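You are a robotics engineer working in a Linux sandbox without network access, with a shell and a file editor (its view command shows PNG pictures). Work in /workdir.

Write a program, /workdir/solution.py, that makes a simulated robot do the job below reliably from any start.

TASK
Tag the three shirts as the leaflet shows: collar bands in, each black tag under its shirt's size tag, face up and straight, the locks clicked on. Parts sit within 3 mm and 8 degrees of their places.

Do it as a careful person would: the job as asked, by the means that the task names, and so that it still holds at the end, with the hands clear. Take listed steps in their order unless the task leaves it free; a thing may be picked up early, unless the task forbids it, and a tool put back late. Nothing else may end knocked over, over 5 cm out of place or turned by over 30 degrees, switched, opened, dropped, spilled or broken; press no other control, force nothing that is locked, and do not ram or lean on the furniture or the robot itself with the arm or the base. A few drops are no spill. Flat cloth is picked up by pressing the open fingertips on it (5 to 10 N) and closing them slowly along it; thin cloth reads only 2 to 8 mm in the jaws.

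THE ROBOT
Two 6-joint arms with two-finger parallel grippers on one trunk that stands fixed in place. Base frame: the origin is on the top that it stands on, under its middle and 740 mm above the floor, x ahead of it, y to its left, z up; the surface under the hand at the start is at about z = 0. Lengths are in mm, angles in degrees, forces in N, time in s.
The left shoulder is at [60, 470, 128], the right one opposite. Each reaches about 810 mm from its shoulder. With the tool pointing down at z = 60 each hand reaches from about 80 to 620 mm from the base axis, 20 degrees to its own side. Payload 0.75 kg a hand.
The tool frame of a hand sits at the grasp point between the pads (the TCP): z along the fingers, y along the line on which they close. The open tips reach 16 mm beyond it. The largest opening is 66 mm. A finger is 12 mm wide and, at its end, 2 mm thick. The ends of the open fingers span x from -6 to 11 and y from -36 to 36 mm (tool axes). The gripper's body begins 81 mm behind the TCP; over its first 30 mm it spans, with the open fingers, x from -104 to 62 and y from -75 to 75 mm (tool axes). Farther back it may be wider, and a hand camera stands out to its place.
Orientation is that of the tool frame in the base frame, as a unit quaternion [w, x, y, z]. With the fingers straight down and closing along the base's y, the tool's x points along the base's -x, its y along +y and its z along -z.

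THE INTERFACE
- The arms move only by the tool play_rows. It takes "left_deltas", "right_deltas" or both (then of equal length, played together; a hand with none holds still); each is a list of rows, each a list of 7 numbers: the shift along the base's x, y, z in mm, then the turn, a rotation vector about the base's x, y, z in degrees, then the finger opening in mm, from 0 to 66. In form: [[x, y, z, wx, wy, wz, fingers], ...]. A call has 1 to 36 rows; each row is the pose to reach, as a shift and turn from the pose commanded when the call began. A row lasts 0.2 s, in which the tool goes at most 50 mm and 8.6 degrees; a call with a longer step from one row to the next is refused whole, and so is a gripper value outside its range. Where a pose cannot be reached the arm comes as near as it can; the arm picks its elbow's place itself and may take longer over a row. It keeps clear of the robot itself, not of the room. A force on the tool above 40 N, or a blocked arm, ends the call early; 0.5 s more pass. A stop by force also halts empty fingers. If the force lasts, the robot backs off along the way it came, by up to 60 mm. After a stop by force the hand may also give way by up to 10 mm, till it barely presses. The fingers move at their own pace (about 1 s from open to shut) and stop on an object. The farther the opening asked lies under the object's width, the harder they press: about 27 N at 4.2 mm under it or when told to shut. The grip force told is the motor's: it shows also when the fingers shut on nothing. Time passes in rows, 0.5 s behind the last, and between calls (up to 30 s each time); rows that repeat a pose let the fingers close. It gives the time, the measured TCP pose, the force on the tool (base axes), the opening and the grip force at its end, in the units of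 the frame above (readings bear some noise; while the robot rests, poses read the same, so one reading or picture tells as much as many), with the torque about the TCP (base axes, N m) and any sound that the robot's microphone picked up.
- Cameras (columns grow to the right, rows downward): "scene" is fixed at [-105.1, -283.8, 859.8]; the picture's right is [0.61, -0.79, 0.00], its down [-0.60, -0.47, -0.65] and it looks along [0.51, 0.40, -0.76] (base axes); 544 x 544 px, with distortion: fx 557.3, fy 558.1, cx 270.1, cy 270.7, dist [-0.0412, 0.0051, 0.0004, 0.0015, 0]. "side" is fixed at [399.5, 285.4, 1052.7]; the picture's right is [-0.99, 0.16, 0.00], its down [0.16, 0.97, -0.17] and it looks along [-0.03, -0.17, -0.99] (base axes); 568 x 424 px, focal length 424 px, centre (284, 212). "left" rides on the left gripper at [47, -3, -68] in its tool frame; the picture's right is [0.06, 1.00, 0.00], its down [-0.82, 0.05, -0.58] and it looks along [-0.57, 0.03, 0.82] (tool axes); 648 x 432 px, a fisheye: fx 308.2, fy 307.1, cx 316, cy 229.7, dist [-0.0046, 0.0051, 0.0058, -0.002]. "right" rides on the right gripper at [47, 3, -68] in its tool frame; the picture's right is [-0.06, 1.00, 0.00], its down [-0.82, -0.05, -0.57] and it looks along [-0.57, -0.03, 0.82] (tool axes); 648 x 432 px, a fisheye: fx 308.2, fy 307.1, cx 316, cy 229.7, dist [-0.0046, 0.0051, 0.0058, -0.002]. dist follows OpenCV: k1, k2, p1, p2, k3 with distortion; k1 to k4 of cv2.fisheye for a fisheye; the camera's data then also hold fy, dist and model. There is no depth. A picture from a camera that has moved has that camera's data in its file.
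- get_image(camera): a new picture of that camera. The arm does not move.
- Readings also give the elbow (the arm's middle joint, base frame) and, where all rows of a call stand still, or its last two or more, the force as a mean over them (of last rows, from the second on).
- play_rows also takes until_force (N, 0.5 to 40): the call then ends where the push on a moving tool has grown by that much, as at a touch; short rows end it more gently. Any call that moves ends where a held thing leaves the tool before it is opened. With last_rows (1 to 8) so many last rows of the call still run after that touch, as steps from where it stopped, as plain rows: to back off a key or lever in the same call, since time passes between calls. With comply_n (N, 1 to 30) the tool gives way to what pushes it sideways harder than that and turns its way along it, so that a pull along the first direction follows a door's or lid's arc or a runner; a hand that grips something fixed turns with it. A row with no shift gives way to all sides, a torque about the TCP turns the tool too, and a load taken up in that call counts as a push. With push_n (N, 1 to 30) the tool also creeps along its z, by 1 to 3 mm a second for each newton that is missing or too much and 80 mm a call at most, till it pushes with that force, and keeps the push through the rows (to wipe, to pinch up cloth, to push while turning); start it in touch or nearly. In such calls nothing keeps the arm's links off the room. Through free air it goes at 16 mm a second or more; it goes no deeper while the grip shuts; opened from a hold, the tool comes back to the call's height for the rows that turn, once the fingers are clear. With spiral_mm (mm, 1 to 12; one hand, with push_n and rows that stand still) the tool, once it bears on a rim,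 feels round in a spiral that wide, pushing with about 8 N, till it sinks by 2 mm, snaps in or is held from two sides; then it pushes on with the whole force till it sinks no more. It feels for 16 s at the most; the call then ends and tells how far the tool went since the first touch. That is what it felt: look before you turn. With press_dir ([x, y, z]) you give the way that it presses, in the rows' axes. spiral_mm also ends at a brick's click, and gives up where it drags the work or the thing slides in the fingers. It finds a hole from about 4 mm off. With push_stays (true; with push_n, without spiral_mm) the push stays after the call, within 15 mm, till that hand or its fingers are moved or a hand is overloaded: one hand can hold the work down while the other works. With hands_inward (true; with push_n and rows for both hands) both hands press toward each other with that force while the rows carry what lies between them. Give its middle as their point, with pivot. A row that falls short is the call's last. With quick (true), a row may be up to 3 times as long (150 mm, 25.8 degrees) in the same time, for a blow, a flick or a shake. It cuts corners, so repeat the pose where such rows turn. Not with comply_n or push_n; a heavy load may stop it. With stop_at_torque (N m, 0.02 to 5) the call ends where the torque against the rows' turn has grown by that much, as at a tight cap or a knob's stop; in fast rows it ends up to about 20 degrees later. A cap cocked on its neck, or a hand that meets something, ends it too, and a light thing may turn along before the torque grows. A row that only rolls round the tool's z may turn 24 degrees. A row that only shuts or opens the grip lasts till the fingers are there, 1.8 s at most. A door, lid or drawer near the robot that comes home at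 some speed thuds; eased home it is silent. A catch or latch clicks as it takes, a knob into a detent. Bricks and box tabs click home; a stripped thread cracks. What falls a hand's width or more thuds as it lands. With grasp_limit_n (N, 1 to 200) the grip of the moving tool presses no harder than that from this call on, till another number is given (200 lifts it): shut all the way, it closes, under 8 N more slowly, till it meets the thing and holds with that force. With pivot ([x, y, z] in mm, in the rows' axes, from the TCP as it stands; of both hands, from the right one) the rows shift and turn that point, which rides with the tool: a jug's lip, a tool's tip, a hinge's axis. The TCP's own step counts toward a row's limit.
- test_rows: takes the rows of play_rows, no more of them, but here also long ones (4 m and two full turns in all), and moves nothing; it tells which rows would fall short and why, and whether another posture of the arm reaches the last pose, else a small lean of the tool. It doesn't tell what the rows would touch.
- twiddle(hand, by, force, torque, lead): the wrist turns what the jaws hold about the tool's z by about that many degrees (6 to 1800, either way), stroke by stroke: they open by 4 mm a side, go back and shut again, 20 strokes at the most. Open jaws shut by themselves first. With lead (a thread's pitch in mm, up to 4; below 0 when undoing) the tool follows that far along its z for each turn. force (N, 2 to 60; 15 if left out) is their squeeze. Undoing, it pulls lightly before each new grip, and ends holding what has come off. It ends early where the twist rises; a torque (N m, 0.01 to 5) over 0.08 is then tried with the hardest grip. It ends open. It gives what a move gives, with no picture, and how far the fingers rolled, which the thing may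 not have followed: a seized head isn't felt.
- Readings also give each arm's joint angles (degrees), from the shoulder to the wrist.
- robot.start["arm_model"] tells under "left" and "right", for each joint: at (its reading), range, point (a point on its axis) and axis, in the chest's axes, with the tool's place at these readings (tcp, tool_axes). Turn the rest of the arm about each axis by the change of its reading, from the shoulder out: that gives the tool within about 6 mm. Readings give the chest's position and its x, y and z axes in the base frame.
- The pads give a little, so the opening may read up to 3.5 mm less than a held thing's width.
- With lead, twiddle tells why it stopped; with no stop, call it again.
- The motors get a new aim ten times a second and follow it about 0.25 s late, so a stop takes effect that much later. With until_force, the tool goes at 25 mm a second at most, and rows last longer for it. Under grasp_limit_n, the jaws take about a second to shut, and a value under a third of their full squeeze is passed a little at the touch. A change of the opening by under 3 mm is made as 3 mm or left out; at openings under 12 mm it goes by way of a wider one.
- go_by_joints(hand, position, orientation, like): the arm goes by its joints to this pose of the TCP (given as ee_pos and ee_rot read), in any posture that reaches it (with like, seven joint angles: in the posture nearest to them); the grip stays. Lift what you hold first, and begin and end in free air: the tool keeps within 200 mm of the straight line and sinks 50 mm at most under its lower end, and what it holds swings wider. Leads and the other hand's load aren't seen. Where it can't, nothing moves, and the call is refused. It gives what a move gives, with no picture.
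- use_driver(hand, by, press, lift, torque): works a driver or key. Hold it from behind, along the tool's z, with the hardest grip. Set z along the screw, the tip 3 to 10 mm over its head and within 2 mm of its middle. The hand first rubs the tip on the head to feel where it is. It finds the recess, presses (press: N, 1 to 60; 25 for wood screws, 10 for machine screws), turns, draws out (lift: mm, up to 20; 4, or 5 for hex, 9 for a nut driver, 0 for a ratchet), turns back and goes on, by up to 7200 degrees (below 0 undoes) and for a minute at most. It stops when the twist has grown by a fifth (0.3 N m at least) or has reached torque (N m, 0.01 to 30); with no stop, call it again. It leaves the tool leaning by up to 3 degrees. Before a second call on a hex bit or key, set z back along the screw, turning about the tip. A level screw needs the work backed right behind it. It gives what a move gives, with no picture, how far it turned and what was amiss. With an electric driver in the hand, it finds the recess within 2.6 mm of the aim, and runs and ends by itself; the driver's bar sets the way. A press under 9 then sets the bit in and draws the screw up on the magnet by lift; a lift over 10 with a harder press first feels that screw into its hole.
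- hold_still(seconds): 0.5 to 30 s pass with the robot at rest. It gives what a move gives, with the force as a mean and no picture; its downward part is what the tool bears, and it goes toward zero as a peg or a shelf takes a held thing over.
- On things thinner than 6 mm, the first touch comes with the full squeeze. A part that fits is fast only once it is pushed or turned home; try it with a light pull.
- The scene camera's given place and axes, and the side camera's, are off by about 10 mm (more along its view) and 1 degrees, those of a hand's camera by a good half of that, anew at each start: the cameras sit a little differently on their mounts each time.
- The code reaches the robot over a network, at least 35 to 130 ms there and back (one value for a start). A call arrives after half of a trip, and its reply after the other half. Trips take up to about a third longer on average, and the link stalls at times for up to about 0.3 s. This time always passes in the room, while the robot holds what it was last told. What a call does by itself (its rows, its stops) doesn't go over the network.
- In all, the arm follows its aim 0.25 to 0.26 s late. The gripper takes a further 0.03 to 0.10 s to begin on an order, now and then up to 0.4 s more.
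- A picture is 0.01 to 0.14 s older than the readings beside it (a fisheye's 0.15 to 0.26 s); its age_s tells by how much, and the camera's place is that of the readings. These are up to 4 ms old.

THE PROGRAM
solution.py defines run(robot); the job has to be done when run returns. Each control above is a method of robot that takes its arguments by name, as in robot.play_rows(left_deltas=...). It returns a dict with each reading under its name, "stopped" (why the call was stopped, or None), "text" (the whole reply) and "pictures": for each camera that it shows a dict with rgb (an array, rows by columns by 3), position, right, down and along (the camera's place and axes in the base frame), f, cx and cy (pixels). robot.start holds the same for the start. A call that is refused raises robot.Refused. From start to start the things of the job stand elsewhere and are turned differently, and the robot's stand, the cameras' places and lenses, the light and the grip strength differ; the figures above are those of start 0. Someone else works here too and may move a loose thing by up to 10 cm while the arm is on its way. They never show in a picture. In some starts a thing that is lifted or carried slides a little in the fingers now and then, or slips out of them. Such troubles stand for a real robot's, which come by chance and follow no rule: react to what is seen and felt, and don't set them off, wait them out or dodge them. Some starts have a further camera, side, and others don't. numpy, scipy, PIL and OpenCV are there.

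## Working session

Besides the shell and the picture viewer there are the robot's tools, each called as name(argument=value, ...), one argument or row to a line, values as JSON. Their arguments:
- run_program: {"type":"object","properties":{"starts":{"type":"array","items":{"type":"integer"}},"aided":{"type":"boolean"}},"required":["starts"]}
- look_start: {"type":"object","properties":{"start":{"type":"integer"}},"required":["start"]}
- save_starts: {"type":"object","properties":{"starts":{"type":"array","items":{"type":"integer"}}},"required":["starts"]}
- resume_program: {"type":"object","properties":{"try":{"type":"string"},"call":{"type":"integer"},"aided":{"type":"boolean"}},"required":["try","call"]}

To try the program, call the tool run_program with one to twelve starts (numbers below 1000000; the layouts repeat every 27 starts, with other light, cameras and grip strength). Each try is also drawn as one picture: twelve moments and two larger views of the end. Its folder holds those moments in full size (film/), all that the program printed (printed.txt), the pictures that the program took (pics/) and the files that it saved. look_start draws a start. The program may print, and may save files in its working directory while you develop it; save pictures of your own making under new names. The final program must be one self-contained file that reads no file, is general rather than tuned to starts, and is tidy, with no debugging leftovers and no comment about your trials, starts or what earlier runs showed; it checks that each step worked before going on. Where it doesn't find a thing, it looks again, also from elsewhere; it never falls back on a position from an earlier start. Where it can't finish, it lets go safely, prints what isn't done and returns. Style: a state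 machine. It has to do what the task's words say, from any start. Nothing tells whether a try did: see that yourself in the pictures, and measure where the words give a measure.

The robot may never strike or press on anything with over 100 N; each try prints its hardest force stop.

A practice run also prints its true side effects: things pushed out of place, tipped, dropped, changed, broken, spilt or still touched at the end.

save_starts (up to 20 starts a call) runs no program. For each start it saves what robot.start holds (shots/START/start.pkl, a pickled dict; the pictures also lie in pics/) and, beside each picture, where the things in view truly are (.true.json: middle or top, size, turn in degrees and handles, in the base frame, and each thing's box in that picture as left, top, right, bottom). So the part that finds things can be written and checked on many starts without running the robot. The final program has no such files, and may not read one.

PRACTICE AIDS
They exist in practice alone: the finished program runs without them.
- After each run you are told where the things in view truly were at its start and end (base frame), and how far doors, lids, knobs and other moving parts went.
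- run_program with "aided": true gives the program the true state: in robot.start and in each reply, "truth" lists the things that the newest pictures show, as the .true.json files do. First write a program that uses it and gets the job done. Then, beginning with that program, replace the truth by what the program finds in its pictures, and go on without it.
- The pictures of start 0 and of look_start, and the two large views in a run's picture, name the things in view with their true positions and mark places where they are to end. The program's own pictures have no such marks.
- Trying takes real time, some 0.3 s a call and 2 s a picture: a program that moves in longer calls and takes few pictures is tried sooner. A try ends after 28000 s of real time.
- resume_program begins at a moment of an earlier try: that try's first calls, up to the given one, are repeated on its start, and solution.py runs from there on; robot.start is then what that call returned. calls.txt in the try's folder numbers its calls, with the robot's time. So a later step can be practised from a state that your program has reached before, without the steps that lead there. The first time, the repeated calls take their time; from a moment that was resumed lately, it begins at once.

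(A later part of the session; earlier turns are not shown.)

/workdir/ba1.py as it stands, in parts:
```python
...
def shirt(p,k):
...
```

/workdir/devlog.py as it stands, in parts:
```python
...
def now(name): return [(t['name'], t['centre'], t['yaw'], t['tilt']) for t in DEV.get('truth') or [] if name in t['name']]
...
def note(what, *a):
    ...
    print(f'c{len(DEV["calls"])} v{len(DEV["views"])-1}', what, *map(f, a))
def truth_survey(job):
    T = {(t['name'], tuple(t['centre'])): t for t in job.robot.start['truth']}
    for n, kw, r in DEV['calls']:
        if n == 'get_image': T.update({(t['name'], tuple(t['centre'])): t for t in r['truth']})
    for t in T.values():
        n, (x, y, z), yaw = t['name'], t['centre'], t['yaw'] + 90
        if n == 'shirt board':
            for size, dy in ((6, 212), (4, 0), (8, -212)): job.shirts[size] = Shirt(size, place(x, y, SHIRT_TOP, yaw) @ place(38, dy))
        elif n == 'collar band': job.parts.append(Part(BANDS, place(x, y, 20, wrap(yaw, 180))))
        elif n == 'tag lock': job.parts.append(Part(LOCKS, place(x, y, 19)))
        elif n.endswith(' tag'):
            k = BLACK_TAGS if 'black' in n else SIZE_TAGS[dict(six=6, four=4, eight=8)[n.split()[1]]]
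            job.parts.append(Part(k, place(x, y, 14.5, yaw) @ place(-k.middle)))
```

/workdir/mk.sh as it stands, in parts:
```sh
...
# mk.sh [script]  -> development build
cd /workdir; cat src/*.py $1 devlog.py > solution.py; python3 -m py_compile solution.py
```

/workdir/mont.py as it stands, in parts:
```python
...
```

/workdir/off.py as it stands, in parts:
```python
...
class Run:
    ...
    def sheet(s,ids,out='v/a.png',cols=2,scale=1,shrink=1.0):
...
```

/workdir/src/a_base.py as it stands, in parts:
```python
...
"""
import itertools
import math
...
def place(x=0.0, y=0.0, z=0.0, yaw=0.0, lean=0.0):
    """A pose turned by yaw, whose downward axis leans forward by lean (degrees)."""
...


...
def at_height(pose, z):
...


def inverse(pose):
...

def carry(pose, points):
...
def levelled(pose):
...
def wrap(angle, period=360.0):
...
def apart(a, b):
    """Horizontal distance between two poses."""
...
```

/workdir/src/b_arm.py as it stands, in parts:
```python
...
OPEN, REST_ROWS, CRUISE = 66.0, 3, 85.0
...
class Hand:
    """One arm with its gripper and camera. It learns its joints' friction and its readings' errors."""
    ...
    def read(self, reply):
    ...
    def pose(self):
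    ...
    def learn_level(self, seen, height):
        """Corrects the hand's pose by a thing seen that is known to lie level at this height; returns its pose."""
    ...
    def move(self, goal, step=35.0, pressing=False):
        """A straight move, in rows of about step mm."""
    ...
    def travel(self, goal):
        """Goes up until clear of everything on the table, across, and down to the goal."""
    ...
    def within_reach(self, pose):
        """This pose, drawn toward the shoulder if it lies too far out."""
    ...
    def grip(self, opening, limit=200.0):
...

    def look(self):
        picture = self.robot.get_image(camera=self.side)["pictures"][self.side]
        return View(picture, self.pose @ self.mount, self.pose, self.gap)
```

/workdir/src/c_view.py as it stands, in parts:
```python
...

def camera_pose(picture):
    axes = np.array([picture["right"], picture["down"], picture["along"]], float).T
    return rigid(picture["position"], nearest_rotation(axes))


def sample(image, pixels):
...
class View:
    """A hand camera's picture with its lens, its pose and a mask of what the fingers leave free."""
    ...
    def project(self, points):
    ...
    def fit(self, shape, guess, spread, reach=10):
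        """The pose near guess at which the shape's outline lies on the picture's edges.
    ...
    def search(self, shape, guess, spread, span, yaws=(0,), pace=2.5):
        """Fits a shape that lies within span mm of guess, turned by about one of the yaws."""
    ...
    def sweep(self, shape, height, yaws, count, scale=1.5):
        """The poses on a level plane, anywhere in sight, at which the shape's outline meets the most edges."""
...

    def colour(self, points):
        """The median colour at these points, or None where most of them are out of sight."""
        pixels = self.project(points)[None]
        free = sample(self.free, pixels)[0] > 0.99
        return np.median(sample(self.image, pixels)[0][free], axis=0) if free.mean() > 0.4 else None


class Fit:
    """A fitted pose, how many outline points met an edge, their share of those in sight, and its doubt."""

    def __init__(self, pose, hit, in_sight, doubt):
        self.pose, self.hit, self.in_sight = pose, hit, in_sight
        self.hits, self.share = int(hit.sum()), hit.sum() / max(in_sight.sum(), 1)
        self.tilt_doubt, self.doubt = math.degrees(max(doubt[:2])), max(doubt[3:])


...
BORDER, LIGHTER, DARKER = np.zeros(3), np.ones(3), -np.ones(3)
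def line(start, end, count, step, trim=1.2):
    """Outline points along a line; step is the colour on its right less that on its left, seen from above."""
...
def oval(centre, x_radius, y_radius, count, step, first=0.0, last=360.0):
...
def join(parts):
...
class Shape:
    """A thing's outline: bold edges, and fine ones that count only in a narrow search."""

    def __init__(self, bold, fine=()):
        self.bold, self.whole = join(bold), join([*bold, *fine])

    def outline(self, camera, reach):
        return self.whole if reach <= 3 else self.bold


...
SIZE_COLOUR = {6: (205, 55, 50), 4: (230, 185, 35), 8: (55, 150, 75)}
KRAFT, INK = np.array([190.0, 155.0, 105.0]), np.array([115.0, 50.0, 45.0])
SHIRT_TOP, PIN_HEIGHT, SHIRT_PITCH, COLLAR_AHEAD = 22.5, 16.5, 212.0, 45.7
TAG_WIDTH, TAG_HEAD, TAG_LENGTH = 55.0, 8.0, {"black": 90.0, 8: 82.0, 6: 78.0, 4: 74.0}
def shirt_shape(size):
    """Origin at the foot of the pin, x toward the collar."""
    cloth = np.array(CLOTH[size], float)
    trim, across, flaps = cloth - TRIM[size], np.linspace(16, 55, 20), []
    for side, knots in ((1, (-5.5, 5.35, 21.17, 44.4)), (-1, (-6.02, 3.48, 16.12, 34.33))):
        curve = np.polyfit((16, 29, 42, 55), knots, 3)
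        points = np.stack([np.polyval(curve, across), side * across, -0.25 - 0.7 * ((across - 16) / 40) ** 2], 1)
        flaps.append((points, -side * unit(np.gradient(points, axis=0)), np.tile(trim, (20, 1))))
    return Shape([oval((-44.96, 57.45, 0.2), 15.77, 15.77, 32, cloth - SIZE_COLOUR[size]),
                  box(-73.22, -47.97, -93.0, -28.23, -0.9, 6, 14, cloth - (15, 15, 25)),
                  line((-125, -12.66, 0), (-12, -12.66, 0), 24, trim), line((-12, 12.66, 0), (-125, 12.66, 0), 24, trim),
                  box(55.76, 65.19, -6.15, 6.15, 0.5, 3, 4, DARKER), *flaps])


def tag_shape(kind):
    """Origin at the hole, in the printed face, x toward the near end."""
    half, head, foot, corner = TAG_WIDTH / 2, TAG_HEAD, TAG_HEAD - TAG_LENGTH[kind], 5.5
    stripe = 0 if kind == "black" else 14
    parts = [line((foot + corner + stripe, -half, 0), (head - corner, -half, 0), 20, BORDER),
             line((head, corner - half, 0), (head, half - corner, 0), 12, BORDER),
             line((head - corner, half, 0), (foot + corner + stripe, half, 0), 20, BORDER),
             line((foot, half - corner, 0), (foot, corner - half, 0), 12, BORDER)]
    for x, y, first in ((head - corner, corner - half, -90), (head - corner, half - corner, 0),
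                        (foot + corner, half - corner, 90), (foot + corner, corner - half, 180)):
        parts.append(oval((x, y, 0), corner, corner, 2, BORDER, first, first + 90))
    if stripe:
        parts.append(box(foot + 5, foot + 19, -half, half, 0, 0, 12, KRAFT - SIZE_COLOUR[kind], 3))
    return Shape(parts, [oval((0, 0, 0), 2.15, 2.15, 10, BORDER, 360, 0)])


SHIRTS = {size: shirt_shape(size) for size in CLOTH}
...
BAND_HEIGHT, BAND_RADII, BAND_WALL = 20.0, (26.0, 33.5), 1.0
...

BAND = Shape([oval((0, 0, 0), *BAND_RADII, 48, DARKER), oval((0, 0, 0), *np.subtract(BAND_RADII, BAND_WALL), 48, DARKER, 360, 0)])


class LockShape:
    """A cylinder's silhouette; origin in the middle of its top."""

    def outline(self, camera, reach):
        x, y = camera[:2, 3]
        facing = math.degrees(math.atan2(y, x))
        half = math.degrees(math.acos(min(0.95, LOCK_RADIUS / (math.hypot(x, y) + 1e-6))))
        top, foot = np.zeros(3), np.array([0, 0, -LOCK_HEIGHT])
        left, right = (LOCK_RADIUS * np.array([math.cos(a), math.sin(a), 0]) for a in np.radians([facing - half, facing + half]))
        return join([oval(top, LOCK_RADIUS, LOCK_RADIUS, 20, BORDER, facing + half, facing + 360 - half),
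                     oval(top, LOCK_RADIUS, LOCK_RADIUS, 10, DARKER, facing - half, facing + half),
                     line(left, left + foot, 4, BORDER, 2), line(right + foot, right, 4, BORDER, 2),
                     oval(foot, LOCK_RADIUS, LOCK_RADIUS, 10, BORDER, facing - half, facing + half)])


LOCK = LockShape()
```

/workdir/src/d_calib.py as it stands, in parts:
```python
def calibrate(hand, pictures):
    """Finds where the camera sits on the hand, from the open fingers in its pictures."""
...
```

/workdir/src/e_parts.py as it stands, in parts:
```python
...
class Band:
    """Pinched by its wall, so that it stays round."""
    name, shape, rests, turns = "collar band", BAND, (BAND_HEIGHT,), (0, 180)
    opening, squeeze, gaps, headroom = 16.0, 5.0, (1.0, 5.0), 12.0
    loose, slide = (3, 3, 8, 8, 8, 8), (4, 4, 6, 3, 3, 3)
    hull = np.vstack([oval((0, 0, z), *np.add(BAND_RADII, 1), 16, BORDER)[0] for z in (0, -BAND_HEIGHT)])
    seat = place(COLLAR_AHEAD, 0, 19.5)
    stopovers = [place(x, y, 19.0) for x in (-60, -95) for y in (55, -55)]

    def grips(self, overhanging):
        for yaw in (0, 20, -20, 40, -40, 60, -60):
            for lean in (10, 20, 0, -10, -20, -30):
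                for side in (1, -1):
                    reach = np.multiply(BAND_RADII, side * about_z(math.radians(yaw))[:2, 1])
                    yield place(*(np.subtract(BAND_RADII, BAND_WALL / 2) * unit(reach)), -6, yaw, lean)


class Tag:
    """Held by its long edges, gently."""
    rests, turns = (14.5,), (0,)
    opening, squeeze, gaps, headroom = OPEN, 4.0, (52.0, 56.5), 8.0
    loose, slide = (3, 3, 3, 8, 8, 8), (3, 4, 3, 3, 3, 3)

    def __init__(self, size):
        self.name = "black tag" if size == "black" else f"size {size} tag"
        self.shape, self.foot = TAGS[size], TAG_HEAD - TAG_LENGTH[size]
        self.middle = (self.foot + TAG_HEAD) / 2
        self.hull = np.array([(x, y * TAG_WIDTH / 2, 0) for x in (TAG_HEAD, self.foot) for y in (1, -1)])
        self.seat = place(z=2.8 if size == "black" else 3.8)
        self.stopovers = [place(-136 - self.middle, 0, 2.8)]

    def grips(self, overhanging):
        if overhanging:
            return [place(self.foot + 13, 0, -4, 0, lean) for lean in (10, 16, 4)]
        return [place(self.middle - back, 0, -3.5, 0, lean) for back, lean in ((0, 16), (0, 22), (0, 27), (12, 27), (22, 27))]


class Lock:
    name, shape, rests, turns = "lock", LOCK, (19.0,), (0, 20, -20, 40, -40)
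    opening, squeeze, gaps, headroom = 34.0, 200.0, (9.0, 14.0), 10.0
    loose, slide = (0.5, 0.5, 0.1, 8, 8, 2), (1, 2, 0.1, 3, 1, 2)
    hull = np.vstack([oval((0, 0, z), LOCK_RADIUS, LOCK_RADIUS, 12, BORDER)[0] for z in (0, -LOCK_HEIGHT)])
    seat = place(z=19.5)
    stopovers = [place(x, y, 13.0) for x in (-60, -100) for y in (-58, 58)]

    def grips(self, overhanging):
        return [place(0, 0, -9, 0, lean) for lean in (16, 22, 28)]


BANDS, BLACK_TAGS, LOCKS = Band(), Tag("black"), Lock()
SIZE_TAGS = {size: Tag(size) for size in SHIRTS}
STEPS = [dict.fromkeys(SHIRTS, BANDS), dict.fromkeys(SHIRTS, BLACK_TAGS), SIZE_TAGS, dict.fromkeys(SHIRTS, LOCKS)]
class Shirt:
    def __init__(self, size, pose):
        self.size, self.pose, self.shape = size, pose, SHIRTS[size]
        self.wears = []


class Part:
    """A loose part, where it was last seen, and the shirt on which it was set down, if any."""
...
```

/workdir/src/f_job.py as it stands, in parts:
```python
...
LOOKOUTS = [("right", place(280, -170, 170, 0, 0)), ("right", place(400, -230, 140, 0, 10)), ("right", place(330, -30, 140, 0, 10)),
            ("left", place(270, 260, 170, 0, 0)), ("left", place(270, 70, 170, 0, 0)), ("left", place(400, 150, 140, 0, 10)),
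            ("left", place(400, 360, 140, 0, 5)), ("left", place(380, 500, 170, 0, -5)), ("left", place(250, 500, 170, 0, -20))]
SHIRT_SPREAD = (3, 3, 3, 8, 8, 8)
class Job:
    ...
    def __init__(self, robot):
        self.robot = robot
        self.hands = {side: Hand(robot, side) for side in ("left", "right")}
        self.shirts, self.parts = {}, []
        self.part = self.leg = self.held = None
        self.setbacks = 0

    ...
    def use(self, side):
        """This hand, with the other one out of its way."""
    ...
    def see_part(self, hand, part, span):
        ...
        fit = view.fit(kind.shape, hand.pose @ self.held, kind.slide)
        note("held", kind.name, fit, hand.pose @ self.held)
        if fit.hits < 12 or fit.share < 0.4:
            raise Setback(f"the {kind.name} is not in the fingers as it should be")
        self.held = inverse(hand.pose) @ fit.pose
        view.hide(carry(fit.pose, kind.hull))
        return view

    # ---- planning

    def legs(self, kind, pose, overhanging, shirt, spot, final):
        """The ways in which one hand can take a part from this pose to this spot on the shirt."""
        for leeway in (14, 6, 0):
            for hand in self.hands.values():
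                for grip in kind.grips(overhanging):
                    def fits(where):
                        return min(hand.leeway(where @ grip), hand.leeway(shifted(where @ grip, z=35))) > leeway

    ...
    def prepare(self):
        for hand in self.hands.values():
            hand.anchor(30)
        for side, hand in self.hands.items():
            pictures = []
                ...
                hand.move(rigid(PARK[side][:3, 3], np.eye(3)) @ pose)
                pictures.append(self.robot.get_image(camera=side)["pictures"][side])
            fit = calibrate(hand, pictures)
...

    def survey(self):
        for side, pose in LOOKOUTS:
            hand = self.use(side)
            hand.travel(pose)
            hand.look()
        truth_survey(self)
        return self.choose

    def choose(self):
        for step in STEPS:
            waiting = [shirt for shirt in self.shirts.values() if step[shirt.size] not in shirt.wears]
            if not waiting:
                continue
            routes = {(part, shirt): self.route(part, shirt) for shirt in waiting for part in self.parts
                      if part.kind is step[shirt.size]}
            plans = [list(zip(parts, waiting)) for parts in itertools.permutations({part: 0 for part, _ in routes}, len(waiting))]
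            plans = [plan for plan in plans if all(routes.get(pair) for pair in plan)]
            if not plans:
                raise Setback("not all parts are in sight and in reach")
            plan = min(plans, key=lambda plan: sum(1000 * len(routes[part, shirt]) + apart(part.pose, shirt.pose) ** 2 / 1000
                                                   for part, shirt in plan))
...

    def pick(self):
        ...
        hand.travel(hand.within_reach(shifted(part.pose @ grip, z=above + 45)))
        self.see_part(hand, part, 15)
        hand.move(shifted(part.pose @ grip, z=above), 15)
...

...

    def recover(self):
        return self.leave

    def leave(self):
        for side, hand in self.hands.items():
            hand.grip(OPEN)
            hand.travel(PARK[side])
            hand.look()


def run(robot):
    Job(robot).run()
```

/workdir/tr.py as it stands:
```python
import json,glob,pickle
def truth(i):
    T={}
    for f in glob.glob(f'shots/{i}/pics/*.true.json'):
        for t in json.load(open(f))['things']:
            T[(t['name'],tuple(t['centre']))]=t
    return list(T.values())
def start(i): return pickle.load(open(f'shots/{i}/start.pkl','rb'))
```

```bash
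cd /workdir && cat > sheet.py <<'E'
from off import *
R=Run(sys.argv[1]); ids=[int(a) for a in sys.argv[2:]]
R.sheet(ids,'v/a.png',2 if len(ids)<=4 else 3,1,1.0 if len(ids)<=4 else 0.75)
E
python3 sheet.py '019*' 9 10 11 12
```

```text
(no output)
```

View /workdir/v/a.png

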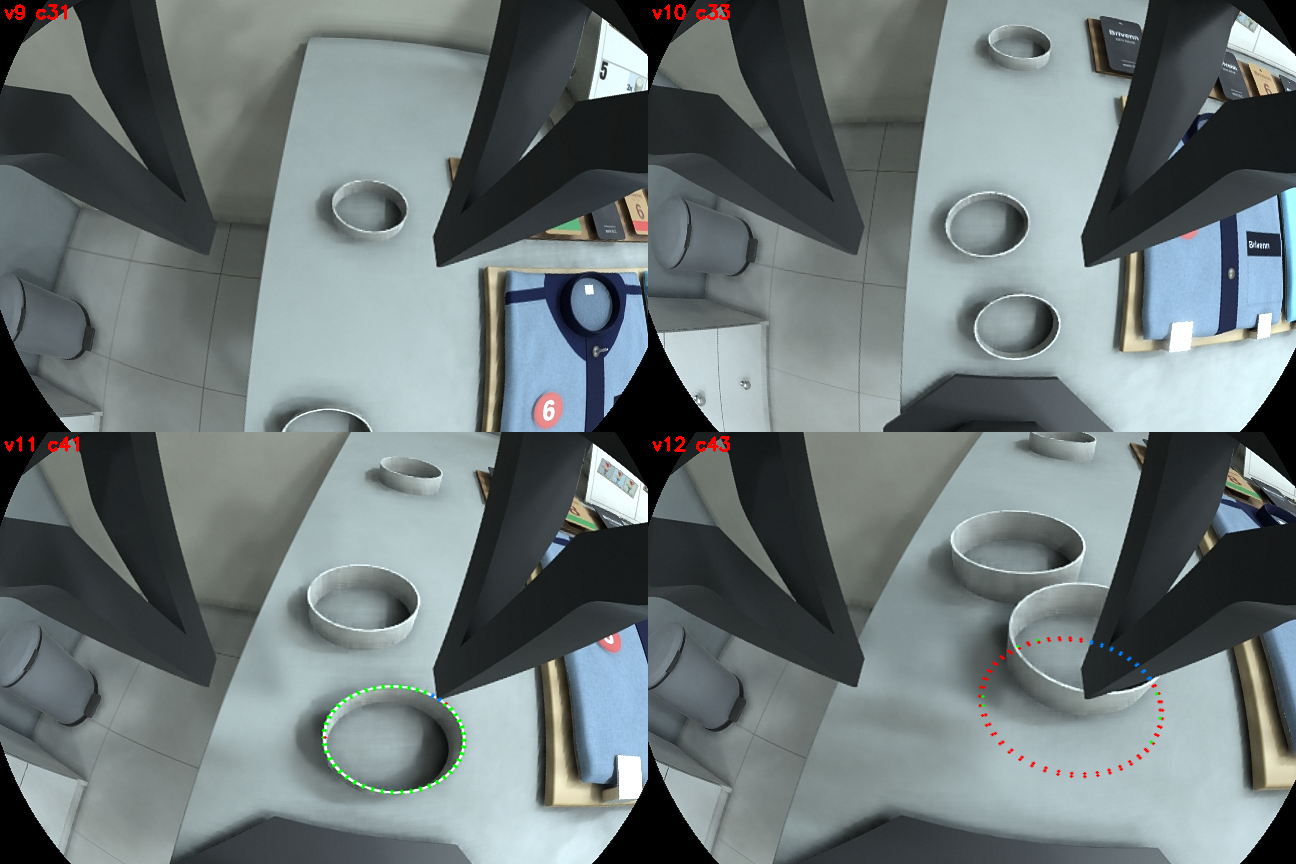

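```bash
cd /workdir && cat > fnd.py <<'E'
from off import *
def truths(T):
    out=[]
    for t in T:
        n,(x,y,z),yaw=t['name'],t['centre'],t['yaw']+90
        if n=='shirt board': out+=[(('shirt',s),place(x,y,SHIRT_TOP,yaw)@place(38,dy)) for s,dy in ((6,212),(4,0),(8,-212))]
        elif n=='collar band': out.append((BANDS.name,place(x,y,20,wrap(yaw,180))))
        elif n=='tag lock': out.append((LOCKS.name,place(x,y,19)))
        elif n.endswith(' tag'):
            k=BLACK_TAGS if 'black' in n else SIZE_TAGS[dict(six=6,four=4,eight=8)[n.split()[1]]]
            out.append((k.name,place(x,y,14.5,yaw)@place(-k.middle)))
    return out
if __name__=='__main__':
  rows=[]
  for i in map(int,sys.argv[2:]):
    class Rb: start=tr.start(i)
    T=truths(tr.truth(i))
    for side in ('left','right'):
        H=Hand(Rb,side); pic=Rb.start['pictures'][side]
        c=calibrate(H,[pic]); 
        if c.hits>50: H.mount=inverse(c.pose)@H.mount
        V=View(pic,H.pose@H.mount,H.pose); t0=time.time()
        def log(name,f,col=None):
            d=min(apart(p,f.pose) for n,p in T if n==name); rows.append((i,side,name,d,f.hits,f.share,f.in_sight.mean(),f.pose,col,apart(f.pose,V.pose)))
        fits=[]
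        for s in SHIRTS:
            for p in V.sweep(SHIRTS[s],SHIRT_TOP,range(-16,17,4),2):
                f=V.fit(SHIRTS[s],p,SHIRT_SPREAD,9); fits.append(f); log(('shirt',s),f,V.colour(carry(f.pose,oval((-45,57.5,0),13,13,12,BORDER)[0])))
        f=max(fits,key=lambda f:f.hits)
        if f.hits<60: print(i,side,'no shirt'); continue
        H.learn_level(f.pose,SHIRT_TOP); V=View(pic,H.pose@H.mount,H.pose)
        for k in [BANDS,BLACK_TAGS,*SIZE_TAGS.values(),LOCKS]:
            yaws={BANDS:range(-90,90,15),LOCKS:[0]}.get(k,range(-12,13,4))
            for p in V.sweep(k.shape,k.rests[0],yaws,12 if k is LOCKS else 6):
                f=V.fit(k.shape,p,(1,1,k.loose[2],5,5,2),4)
                if k is LOCKS: col=V.colour(carry(f.pose,oval((0,0,0),4.3,4.3,10,BORDER)[0])),V.colour(carry(f.pose,oval((0,0,0),16,16,16,BORDER)[0]))
                elif k is BANDS: col=None
                else: col=V.colour(carry(f.pose,line((k.foot+12,-22,0),(k.foot+12,22,0),12,BORDER)[0])),V.colour(carry(f.pose,line((-3,-22,0),(-3,22,0),12,BORDER)[0]))
                log(k.name,f,col)
    print(i,'%.1fs'%(time.time()-t0),end='; ',flush=True)
  pickle.dump(rows,open(sys.argv[1],'wb'))
E
(python3 fnd.py f1.pkl $(seq 0 19) & python3 fnd.py f2.pkl $(seq 20 39); wait) 2>&1 | tail -20
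cat > t.py <<'E'
import pickle,numpy as np
np.set_printoptions(precision=2,suppress=True,linewidth=170)
rows=pickle.load(open('f1.pkl','rb'))+pickle.load(open('f2.pkl','rb'))
for name in dict.fromkeys(r[2] for r in rows):
    for lab,sel in (('true ',lambda d:d<20),('false',lambda d:d>=20)):
        A=np.array([r[3:7] for r in rows if r[2]==name and sel(r[3])])
        if len(A): print(name,lab,len(A),'hits',np.percentile(A[:,1],[5,25,50,75,95,100]),'share',np.percentile(A[:,2],[5,25,50,75,95,100]),'d',np.percentile(A[:,0],[50,95]))
E
python3 t.py
```

```text
20 1.3s; 0 1.3s; 1 1.2s; 21 1.2s; 22 1.3s; 2 1.3s; 23 1.2s; 3 1.2s; 24 1.3s; 4 1.3s; 5 1.2s; 25 1.3s; 6 1.2s; 26 1.3s; 7 1.2s; 27 1.2s; 8 1.2s; 28 1.2s; 9 1.2s; 29 1.3s; 10 left no shirt
10 1.2s; 30 1.4s; 11 1.3s; 31 1.3s; 12 1.2s; 32 1.3s; 13 right no shirt
13 0.4s; 33 1.2s; 14 1.1s; 34 1.1s; 15 1.1s; 35 1.2s; 16 1.2s; 36 1.2s; 17 1.2s; 37 left no shirt
37 1.3s; 18 1.2s; 38 1.2s; 19 left no shirt
19 1.2s; 39 1.2s; ('shirt', 6) true  35 hits [ 90.6 122.5 165.  171.5 174.  174. ] share [1. 1. 1. 1. 1. 1.] d [10.92 18.89]
('shirt', 6) false 125 hits [ 41.4 103.  151.  162.  173.  174. ] share [0.24 0.99 1.   1.   1.   1.  ] d [216.71 439.31]
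('shirt', 4) true  64 hits [ 78.15 108.75 151.   163.5  173.   174.  ] share [0.57 0.99 1.   1.   1.   1.  ] d [10.74 17.79]
('shirt', 4) false 96 hits [ 37.   106.5  154.   165.25 174.   174.  ] share [0.21 0.99 1.   1.   1.   1.  ] d [209.59 373.37]
('shirt', 8) true  31 hits [ 86.  141.5 157.  162.5 171.  174. ] share [0.71 1.   1.   1.   1.   1.  ] d [11.47 17.  ]
('shirt', 8) false 129 hits [ 42.8  90.  134.  154.  172.  174. ] share [0.26 0.83 0.91 0.99 1.   1.  ] d [221.74 445.7 ]
collar band true  42 hits [35.25 46.25 51.5  57.75 62.95 65.  ] share [0.43 0.5  0.55 0.6  0.66 0.68] d [ 8.84 18.54]
collar band false 414 hits [17. 22. 26. 31. 47. 65.] share [0.18 0.23 0.27 0.32 0.49 0.68] d [449.36 649.5 ]
black tag true  71 hits [30.  41.  59.  69.5 78.  81. ] share [0.37 0.5  0.72 0.85 0.95 0.99] d [13.17 18.09]
black tag false 385 hits [15. 24. 41. 62. 79. 81.] share [0.18 0.29 0.5  0.76 0.96 0.99] d [137.16 276.17]
size 6 tag true  34 hits [ 63.6   81.25 105.   106.   106.   106.  ] share [0.6  0.77 1.   1.   1.   1.  ] d [11.3 19.2]
size 6 tag false 422 hits [17.   27.25 41.   62.   81.   91.  ] share [0.17 0.26 0.39 0.58 0.77 0.86] d [173.59 339.28]
size 4 tag true  74 hits [ 30.    67.25  93.5  106.   106.   106.  ] share [0.28 0.64 0.98 1.   1.   1.  ] d [10.16 18.87]
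size 4 tag false 382 hits [ 22.  36.  55.  69.  82. 105.] share [0.21 0.34 0.52 0.65 0.78 0.99] d [198.66 352.48]
size 8 tag true  40 hits [ 67.8  77.  106.  106.  106.  106. ] share [0.64 0.73 1.   1.   1.   1.  ] d [12.09 18.39]
size 8 tag false 416 hits [17.  25.  46.5 67.  80.  91. ] share [0.16 0.24 0.44 0.64 0.76 0.86] d [301.84 496.33]
lock true  35 hits [40. 41. 42. 43. 45. 46.] share [0.83 0.85 0.88 0.9  0.94 0.96] d [ 7.92 12.73]
lock false 877 hits [ 9. 13. 16. 21. 28. 36.] share [0.19 0.27 0.35 0.44 0.58 0.75] d [291.19 528.5 ]
```

```bash
cd /workdir && python3 - <<'E'
s=open('src/c_view.py').read()
a=s.index('BAND = Shape('); b=s.index('class LockShape')
s=s[:a].rstrip('\n')+'''


class BandShape:
    """The bright rim of a band, which looks thicker from afar; origin in its middle."""

    def outline(self, camera, reach):
        middle, half = np.subtract(BAND_RADII, BAND_WALL / 2), math.hypot(BAND_WALL, np.linalg.norm(camera[:3, 3]) / 130) / 2
        return join([oval((0, 0, 0), *(middle + half), 48, DARKER), oval((0, 0, 0), *(middle - half), 48, DARKER, 360, 0)])


'''+s[b:]
s=s.replace('LOCK = LockShape()','BAND, LOCK = BandShape(), LockShape()')
open('src/c_view.py','w').write(s)
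E
(python3 fnd.py f1.pkl $(seq 0 19) & python3 fnd.py f2.pkl $(seq 20 39); wait) >/dev/null 2>&1
cat > t.py <<'E'
import pickle,numpy as np
np.set_printoptions(precision=2,suppress=True,linewidth=170)
rows=pickle.load(open('f1.pkl','rb'))+pickle.load(open('f2.pkl','rb'))
P=[0,5,50,95,100]
for lab,sel in (('true ',lambda d:d<35),('false',lambda d:d>=35)):
    A=np.array([r[3:7] for r in rows if r[2]=='collar band' and sel(r[3])]); print('band',lab,len(A),np.percentile(A[:,1],[0,5,25,50,95,99,100]),np.percentile(A[:,2],[0,5,25,50,95,99,100]))
def desc(C):
    C=np.array(C); ch=C/C.sum(1,keepdims=True); return f'n={len(C)} med {np.median(C,0)} r {np.percentile(ch[:,0],P)} g {np.percentile(ch[:,1],P)} b {np.percentile(ch[:,2],P)} sum {np.percentile(C.sum(1),P)}'
for s in (6,4,8): print(s,desc([r[8] for r in rows if r[2]==('shirt',s) and r[3]<35 and r[4]>100 and r[8] is not None]))
for n in ('black tag','size 6 tag','size 4 tag','size 8 tag'):
    R=[r for r in rows if r[2]==n and r[3]<30 and r[5]>0.75 and r[8][0] is not None and r[8][1] is not None]
    print(n,desc([r[8][0] for r in R])); print('   head',desc([r[8][1] for r in R]))
R=[r for r in rows if r[2]=='lock' and r[3]<20 and r[8][1] is not None]; print('lock',desc([r[8][0] for r in R])); print('  around',desc([r[8][1] for r in R]))
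E
python3 t.py
```

```text
band true  51 [58.  61.  81.  87.  94.5 95.5 96. ] [0.6  0.77 0.87 0.92 0.98 0.99 1.  ]
band false 405 [ 8. 14. 22. 27. 42. 48. 56.] [0.08 0.15 0.23 0.29 0.44 0.5  0.58]
6 n=34 med [146.78  43.97  40.23] r [0.6  0.61 0.64 0.67 0.68] g [0.17 0.18 0.19 0.2  0.2 ] b [0.15 0.15 0.17 0.19 0.2 ] sum [179.33 192.34 230.16 296.2  328.33]
4 n=63 med [199.38 161.73  47.57] r [0.42 0.44 0.49 0.5  0.51] g [0.37 0.38 0.39 0.4  0.41] b [0.09 0.1  0.13 0.18 0.19] sum [305.27 320.26 410.28 524.64 604.  ]
8 n=32 med [ 58.62 117.66  72.72] r [0.22 0.22 0.24 0.25 0.26] g [0.43 0.44 0.47 0.49 0.49] b [0.28 0.28 0.29 0.31 0.31] sum [172.48 184.47 250.04 315.67 385.5 ]
black tag n=36 med [52.5  52.45 53.63] r [0.3  0.31 0.33 0.35 0.35] g [0.33 0.33 0.33 0.34 0.34] b [0.31 0.32 0.34 0.36 0.36] sum [ 99.27 125.62 156.53 213.42 238.94]
   head n=36 med [43.33 43.15 43.62] r [0.3  0.32 0.33 0.35 0.36] g [0.32 0.33 0.33 0.34 0.34] b [0.31 0.31 0.33 0.35 0.36] sum [ 99.94 103.88 130.61 177.4  201.76]
size 6 tag n=34 med [136.38  47.42  40.84] r [0.41 0.42 0.6  0.63 0.64] g [0.19 0.2  0.21 0.34 0.34] b [0.16 0.17 0.19 0.25 0.26] sum [111.67 117.22 223.89 283.7  295.37]
   head n=34 med [132.23 106.29  75.5 ] r [0.41 0.41 0.42 0.44 0.45] g [0.33 0.33 0.34 0.34 0.34] b [0.22 0.22 0.24 0.25 0.26] sum [238.26 264.19 313.82 375.25 382.99]
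size 4 tag n=44 med [197.22 158.65  45.12] r [0.47 0.47 0.49 0.51 0.51] g [0.38 0.39 0.4  0.4  0.41] b [0.09 0.1  0.11 0.13 0.14] sum [312.28 330.68 401.2  492.28 521.12]
   head n=44 med [146.   116.63  84.94] r [0.4  0.41 0.42 0.44 0.44] g [0.33 0.33 0.34 0.34 0.35] b [0.22 0.23 0.24 0.25 0.26] sum [271.75 285.38 345.28 434.14 465.35]
size 8 tag n=33 med [ 48.21 109.07  62.16] r [0.2  0.21 0.22 0.4  0.45] g [0.33 0.33 0.49 0.5  0.51] b [0.21 0.26 0.28 0.3  0.31] sum [ 89.77 125.02 220.62 324.79 327.16]
   head n=33 med [136.39 108.66  76.28] r [0.39 0.41 0.42 0.44 0.45] g [0.33 0.33 0.34 0.34 0.35] b [0.22 0.22 0.24 0.25 0.26] sum [234.79 259.73 322.9  454.74 464.07]
lock n=35 med [212.57 208.61 197.28] r [0.32 0.32 0.34 0.35 0.35] g [0.33 0.33 0.33 0.34 0.34] b [0.31 0.31 0.32 0.33 0.34] sum [487.43 510.03 617.52 740.7  746.58]
  around n=35 med [119.78  94.34  70.  ] r [0.4  0.4  0.42 0.43 0.44] g [0.32 0.33 0.33 0.34 0.35] b [0.23 0.23 0.25 0.26 0.27] sum [217.15 225.36 286.39 356.86 365.71]
```

```bash
cd /workdir && python3 - <<'E'
s=open('src/c_view.py').read()
a=s.index('    def colour(self'); b=s.index('class Fit:')
s=s[:a]+'''    def hue(self, points):
        """Names the colour at these points; None where most of them are out of sight."""
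        pixels = self.project(points)[None]
        free = sample(self.free, pixels)[0] > 0.99
        if free.mean() < 0.4:
            return None
        colour = np.median(sample(self.image, pixels)[0][free], axis=0) + 1
        name = min(HUES, key=lambda name: np.linalg.norm(colour / colour.sum() - HUES[name]))
        return name if name != "grey" else "black" if colour.sum() < 290 else "white"

    def shows(self, shape, pose):
        """Whether the shape's colours are there, as far as they are in sight."""
        return all(self.hue(carry(pose, points)) in (hue, None) for points, hue in shape.marks)


'''+s[b:]
s=s.replace('''

def camera_pose(picture):''','''
HUES = {6: (0.62, 0.20, 0.18), 4: (0.48, 0.39, 0.13), 8: (0.23, 0.48, 0.29), "kraft": (0.42, 0.34, 0.24),
        "blue": (0.23, 0.33, 0.44), "grey": (0.33, 0.34, 0.33)}  # the sizes' colours and others, as shares of red, green, blue


def camera_pose(picture):''')
s=s.replace('''    """A thing's outline: bold edges, and fine ones that count only in a narrow search."""

    def __init__(self, bold, fine=()):
        self.bold, self.whole = join(bold), join([*bold, *fine])
''','''    """A thing's outline (bold edges, and fine ones that count only in a narrow search) and its patches of colour."""

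    def __init__(self, bold, fine=(), marks=()):
        self.bold, self.whole, self.marks = join(bold), join([*bold, *fine]), marks
''')
s=s.replace('''    return Shape([oval((-44.96, 57.45, 0.2), 15.77, 15.77, 32, cloth - SIZE_COLOUR[size]),''','''    return Shape([oval(STICKER, 15.77, 15.77, 32, cloth - SIZE_COLOUR[size]),''')
s=s.replace('''3, 4, DARKER), *flaps])''','''3, 4, DARKER), *flaps])''')
s=s.replace('''KRAFT, INK = np.array([190.0, 155.0, 105.0]), np.array([115.0, 50.0, 45.0])
''','''KRAFT, STICKER = np.array([190.0, 155.0, 105.0]), (-44.96, 57.45, 0.2)
''')
s=s.replace('''    return Shape(parts, [oval((0, 0, 0), 2.15, 2.15, 10, BORDER, 360, 0)])''','''    marks = [(line((x, -22, 0), (x, 22, 0), 12, BORDER)[0], hue) for x, hue in ((foot + 12, kind), (-4, "kraft" if stripe else kind))]
    return Shape(parts, [oval((0, 0, 0), 2.15, 2.15, 10, BORDER, 360, 0)], marks)''')
s=s.replace('x toward the near end."""','x from the foot to the head."""')
s=s.replace('''from afar; origin in its middle."""
''','''from afar; origin in its middle."""
    marks = ()
''')
s=s.replace('''origin in the middle of its top."""
''','''origin in the middle of its top."""
    marks = [(oval((0, 0, 0), 4.3, 4.3, 10, BORDER)[0], "white")]
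''')
open('src/c_view.py','w').write(s)

s=open('src/e_parts.py').read()
s=s.replace('''    name, shape, rests, turns = "collar band", BAND, (BAND_HEIGHT,), (0, 180)
''','''    name, shape, rests, turns = "collar band", BAND, (BAND_HEIGHT,), (0, 180)
    yaws, least_hits, least_share = range(-90, 90, 15), 50, 0.68
''')
s=s.replace('''    rests, turns = (14.5,), (0,)
''','''    rests, turns = (14.5,), (0,)
    yaws, least_hits, least_share = range(-12, 13, 4), 50, 0.7
''')
s=s.replace('''(0, 20, -20, 40, -40)
    opening''','''(0, 20, -20, 40, -40)
    yaws, least_hits, least_share = (0,), 36, 0.78
    opening''')
open('src/e_parts.py','w').write(s)

s=open('src/f_job.py').read()
a=s.index('    def survey(self)'); b=s.index('    def choose(self)')
s=s[:a]+'''    def survey(self):
        """Looks around until all shirts and all parts that are still needed have been seen."""
        lookouts = LOOKOUTS
        if self.lost is not None:
            hand = self.leg.hand
            near = hand.within_reach(place(min(max(self.lost[0, 3] - 20, 250), 420), self.lost[1, 3], 150, 0, -15 if self.lost[0, 3] < 280 else 5))
            lookouts = [(hand.side, near)] + sorted(lookouts, key=lambda lookout: apart(lookout[1], self.lost))
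        for side, pose in lookouts:
            if len(self.shirts) == len(SHIRTS) and not self.missing():
                break
            hand = self.use(side)
            hand.travel(pose)
            picture = hand.picture()
            self.spot_shirts(hand, hand.view(picture))
            for kind in self.missing():
                self.spot_parts(hand.view(picture), kind)
        self.lost = None
        return self.choose

'''+s[b:]
s=s.replace('''    # ---- planning
''','''    def spot_shirts(self, hand, view):
        """Notes the shirts that this picture shows well, and levels the hand by the nearest."""
        fits = {}
        for guess in view.sweep(SHIRTS[4], SHIRT_TOP, range(-20, 21, 4), 3):
            size = view.hue(carry(guess, oval(STICKER, 11, 11, 12, BORDER)[0]))
            if size in SHIRTS and size not in fits and apart(guess, view.pose) < 260:
                fit = view.fit(SHIRTS[size], guess, SHIRT_SPREAD, 9)
                note("spot shirt", size, fit, np.eye(4))
                if fit.hits > 80 and fit.share > 0.65:
                    fits[size] = fit
        if fits:
            before = hand.pose
            hand.learn_level(min(fits.values(), key=lambda fit: fit.tilt_doubt).pose, SHIRT_TOP)
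            for size, fit in fits.items():
                self.shirts.setdefault(size, Shirt(size)).pose = at_height(levelled(hand.pose @ inverse(before) @ fit.pose), SHIRT_TOP)

    def spot_parts(self, view, kind):
        """Notes the loose parts of this kind that this picture shows well."""
        for height in kind.rests:
            for guess in view.sweep(kind.shape, height, kind.yaws, 8):
                fit = view.fit(kind.shape, guess, (1, 1, kind.loose[2], 5, 5, 2), 4)
                taken = [part.pose for part in self.parts if part.kind is kind]
                taken += [shirt.pose @ kind.seat for shirt in self.shirts.values() if kind in shirt.wears]
                if (fit.hits >= kind.least_hits and fit.share >= kind.least_share and view.shows(kind.shape, fit.pose)
                        and apart(fit.pose, view.pose) < 300 and all(apart(fit.pose, pose) > 28 for pose in taken)):
                    note("spot", kind.name, fit, np.eye(4))
                    self.parts.append(Part(kind, at_height(levelled(fit.pose), height)))

    # ---- planning

    def missing(self):
        """The kinds of which fewer parts have been seen than are still needed."""
        needed = collections.Counter(kind for step in STEPS for kind in step.values())
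        needed.subtract(kind for shirt in self.shirts.values() for kind in shirt.wears)
        needed.subtract(part.kind for part in self.parts)
        return list(+needed)
''')
s=s.replace("self.part = self.leg = self.held = None","self.part = self.leg = self.held = self.lost = None")
a=s.index('    def recover(self)'); b=s.index('    def leave(self)')
s=s[:a]+'''    def recover(self):
        self.setbacks += 1
        if self.setbacks > 4 or self.leg is None:
            return self.leave
        hand, kind = self.leg.hand, self.part.kind
        if self.held is not None and kind.gaps[0] < hand.gap < kind.gaps[1]:
            hand.look()
            hand.move(hand.within_reach(at_height(hand.pose, CRUISE)), 10)
            return self.bring
        self.lost = self.part.pose if self.held is None else hand.pose @ self.held
        self.held = None
        hand.look()
        hand.grip(max(hand.opening, kind.opening))
        hand.move(hand.within_reach(at_height(hand.pose, CRUISE)), 10)
        hand.grip(OPEN)
        hand.look()
        note("lost", self.lost, now(kind.name.split()[0]))
        if self.part in self.parts:
            self.parts.remove(self.part)
        return self.survey

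'''+s[b:]
s=s.replace('self.see_part(hand, part, 15)','self.see_part(hand, part, 20)')
open('src/f_job.py','w').write(s)

s=open('src/e_parts.py').read()
s=s.replace('''    def __init__(self, size, pose):
        self.size, self.pose, self.shape = size, pose, SHIRTS[size]
        self.wears = []''','''    def __init__(self, size):
        self.size, self.shape, self.pose, self.wears = size, SHIRTS[size], None, []''')
open('src/e_parts.py','w').write(s)

s=open('src/b_arm.py').read()
a=s.index('    def look(self)')
s=s[:a]+'''    def picture(self):
        return self.robot.get_image(camera=self.side)["pictures"][self.side]

    def view(self, picture):
        return View(picture, self.pose @ self.mount, self.pose, self.gap)

    def look(self):
        return self.view(self.picture())
'''
open('src/b_arm.py','w').write(s)
s=open('src/f_job.py').read()
s=s.replace('self.robot.get_image(camera=side)["pictures"][side]','hand.picture()')
open('src/f_job.py','w').write(s)
s=open('devlog.py').read()
s=s[:s.index('def truth_survey')]
open('devlog.py','w').write(s)
E
sed -i 's/^import itertools$/import collections\nimport itertools/' src/a_base.py; ./mk.sh
cat > pr.sh <<'E'
#!/bin/bash
# pr.sh run-glob [grep pattern]
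for d in /workdir/runs/$1; do echo "== $d"; grep -E "${2:-.}" $d/printed.txt | sed -E 's/  +/ /g; s/\[ /[/g; s/ \]/]/g; s/ hits / h/; s/ share / s/; s/ doubt / d/' | cut -c1-${W:-150}; done
E
chmod +x pr.sh
```

```text
(no output)
```

run_program(
  starts=[0],
  aided=true,
)

```text
start 0: the program ran to its end; ended at 304 s after 219 calls; force stops 0; side effects: none; picture: runs/020_start0/film.png
truly, at the start (base frame, mm): shirt board middle [294.0, 43.0, 20.0], turned -92.0 degrees; collar band middle [208.0, 466.0, 10.0], turned -82.0 degrees; black hang tag middle [505.0, 344.0, 14.0], turned -91.0 degrees; size six tag middle [502.0, 98.0, 14.0], turned -91.0 degrees; collar band middle [288.0, 494.0, 10.0], turned -81.0 degrees; black hang tag middle [502.0, 180.0, 14.0], turned -91.0 degrees; size four tag middle [501.0, -66.0, 14.0], turned -91.0 degrees; collar band middle [481.0, 470.0, 10.0], turned -94.0 degrees; black hang tag middle [498.0, 16.0, 14.0], turned -91.0 degrees; size eight tag middle [503.0, 262.0, 14.0], turned -91.0 degrees; tag lock middle [516.0, -146.0, 12.0], turned 89.0 degrees; tag lock middle [479.0, -187.0, 12.0], turned 89.0 degrees; tag lock middle [514.0, -230.0, 12.0], turned 89.0 degrees; tag rack middle [502.0, 64.0, 7.0], turned -91.0 degrees; thumb nut middle [310.0, -425.0, 7.0], turned 90.0 degrees; eyelet middle [370.0, -425.0, 8.0], turned 90.0 degrees
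truly, at the end (base frame, mm): shirt board middle [294.0, 43.0, 20.0], turned -92.0 degrees; collar band middle [367.0, -171.0, 37.0], turned -87.0 degrees; black hang tag middle [505.0, 344.0, 14.0], turned -91.0 degrees; size six tag middle [502.0, 98.0, 14.0], turned -91.0 degrees; collar band middle [385.0, 251.0, 32.0], turned -88.0 degrees; black hang tag middle [502.0, 180.0, 14.0], turned -91.0 degrees; size four tag middle [501.0, -66.0, 14.0], turned -91.0 degrees; collar band middle [377.0, 39.0, 32.0], turned -90.0 degrees; black hang tag middle [197.0, 49.0, 23.0], turned -92.0 degrees; size eight tag middle [503.0, 262.0, 14.0], turned -91.0 degrees; tag lock middle [516.0, -146.0, 12.0], turned 89.0 degrees; tag lock middle [479.0, -187.0, 12.0], turned 89.0 degrees; tag lock middle [514.0, -230.0, 12.0], turned 89.0 degrees; thumb nut middle [310.0, -425.0, 7.0], turned 90.0 degrees; thumb nut middle [250.0, -425.0, 7.0], turned 90.0 degrees; eyelet middle [370.0, -425.0, 8.0], turned 90.0 degrees
5]
c164 v104 shirt 6 hits 78 share 0.99 doubt 1.08/1.22 [-1.4  2.8  0.8 -0.3  0.3 -1. ]
c166 v105 held collar band hits 50 share 1.00 doubt 1.14/2.09 [ 0.   0.1 -0.  -0.6 -0.4  0.2]
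c166 v105 shirt 6 hits 60 share 1.00 doubt 1.17/1.23 [-0.  -0.1 -0.6  0.   0.3 -0. ]
c170 v106 held collar band hits 50 share 0.98 doubt 0.80/2.05 [ 0.2 -0.2 -0.6 -0.2  0.2  0.8]
c172 v107 held collar band hits 44 share 0.90 doubt 1.12/2.09 [ 0.1  0.3  1.7 -0.1  1.8  1.8]
c174 v108 held collar band hits 14 share 0.29 doubt 1.76/2.28 [ 0.8 -1.4  1.3 -0.2  2.3  1.4]
Setback: the collar band is not in the fingers as it should be
c178 v110 held collar band hits 44 share 0.88 doubt 0.56/1.58 [ 0.5  0.3  0.5 -3.  10.  -1.4]
c178 v110 shirt 6 hits 73 share 0.97 doubt 1.08/1.24 [-0.2 -0.8  0.7 -0.  -0.2  0.2]
c180 v111 held collar band hits 46 share 0.96 doubt 0.53/1.56 [-0.1  0.1 -0.  -0.9  0.5  0.2]
c180 v111 shirt 6 hits 53 share 1.00 doubt 0.87/0.89 [-1.2 -0.9 -0.8 -0.2  0.6 -0.1]
c182 v112 held collar band hits 47 share 0.98 doubt 0.52/1.57 [ 0.1  0.1 -0.1 -0.6 -0.   0.3]
c184 v113 held collar band hits 45 share 0.94 doubt 0.54/1.49 [0.2 0.2 1.6 0.4 1.5 2.5]
c186 v114 held collar band hits 47 share 0.96 doubt 0.54/1.68 [-0.7  0.1  1.6 -0.9 -5.2 -0.4]
c191 v115 shirt 6 hits 140 share 0.99 doubt 0.28/0.30 [ 1.2  0.3  0.2  0.1 -0.2  0.1]
c191 v115 check collar band hits 93 share 0.97 doubt 0.54/1.87 [ 2.1 -0.4 -0.8  2.1 -0.7  1. ] [([385.0, 251.0, 32.0], -88.0, 0)]
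c191 v115 choose black tag left grip [-49.   0.  -4.  -0. -26.   0.] turn -0 -> 4 [-99.   0.   3.  -0.] final False
c194 v116 part black tag hits 65 share 0.97 doubt 0.61/0.66 [-7.3  1.3  0.5  0.2  0.1  0.2]
c196 v117 part black tag hits 73 share 0.89 doubt 0.14/0.41 [-0.3 -0.5 -0.5  0.1  0.  -0.3]
c199 v117 gap 54.8
c201 v118 held black tag hits 60 share 0.83 doubt 0.15/0.38 [-0.2 -0.6  0.1  0.1 -0.2 -0.1]
c205 v119 held black tag hits 63 share 0.88 doubt 0.14/0.30 [-0.4  0.   0.1 -0.  -0.3  0.2]
c205 v119 shirt 4 hits 6 share 0.40 doubt 6.36/2.16 [ 2.1 -8.8 -0.9 -3.2 -3.2  0.1]
Setback: shirt 4 is not where it was
c209 v121 held black tag hits 66 share 0.92 doubt 0.14/0.30 [ 0. -0. -0. -0. -0.  0.]
c209 v121 shirt 4 hits 7 share 0.54 doubt 5.88/2.75 [ 0.6 -6.4 -2.7 -1.6 -1.   1.4]
Setback: shirt 4 is not where it was
c213 v123 held black tag hits 64 share 0.89 doubt 0.14/0.29 [-0. -0.  0.  0.  0. -0.]
c213 v123 shirt 4 hits 8 share 0.57 doubt 5.86/2.19 [ 8.  -8.9 -3.  -2.2  0.3 -0.1]
Setback: shirt 4 is not where it was
```

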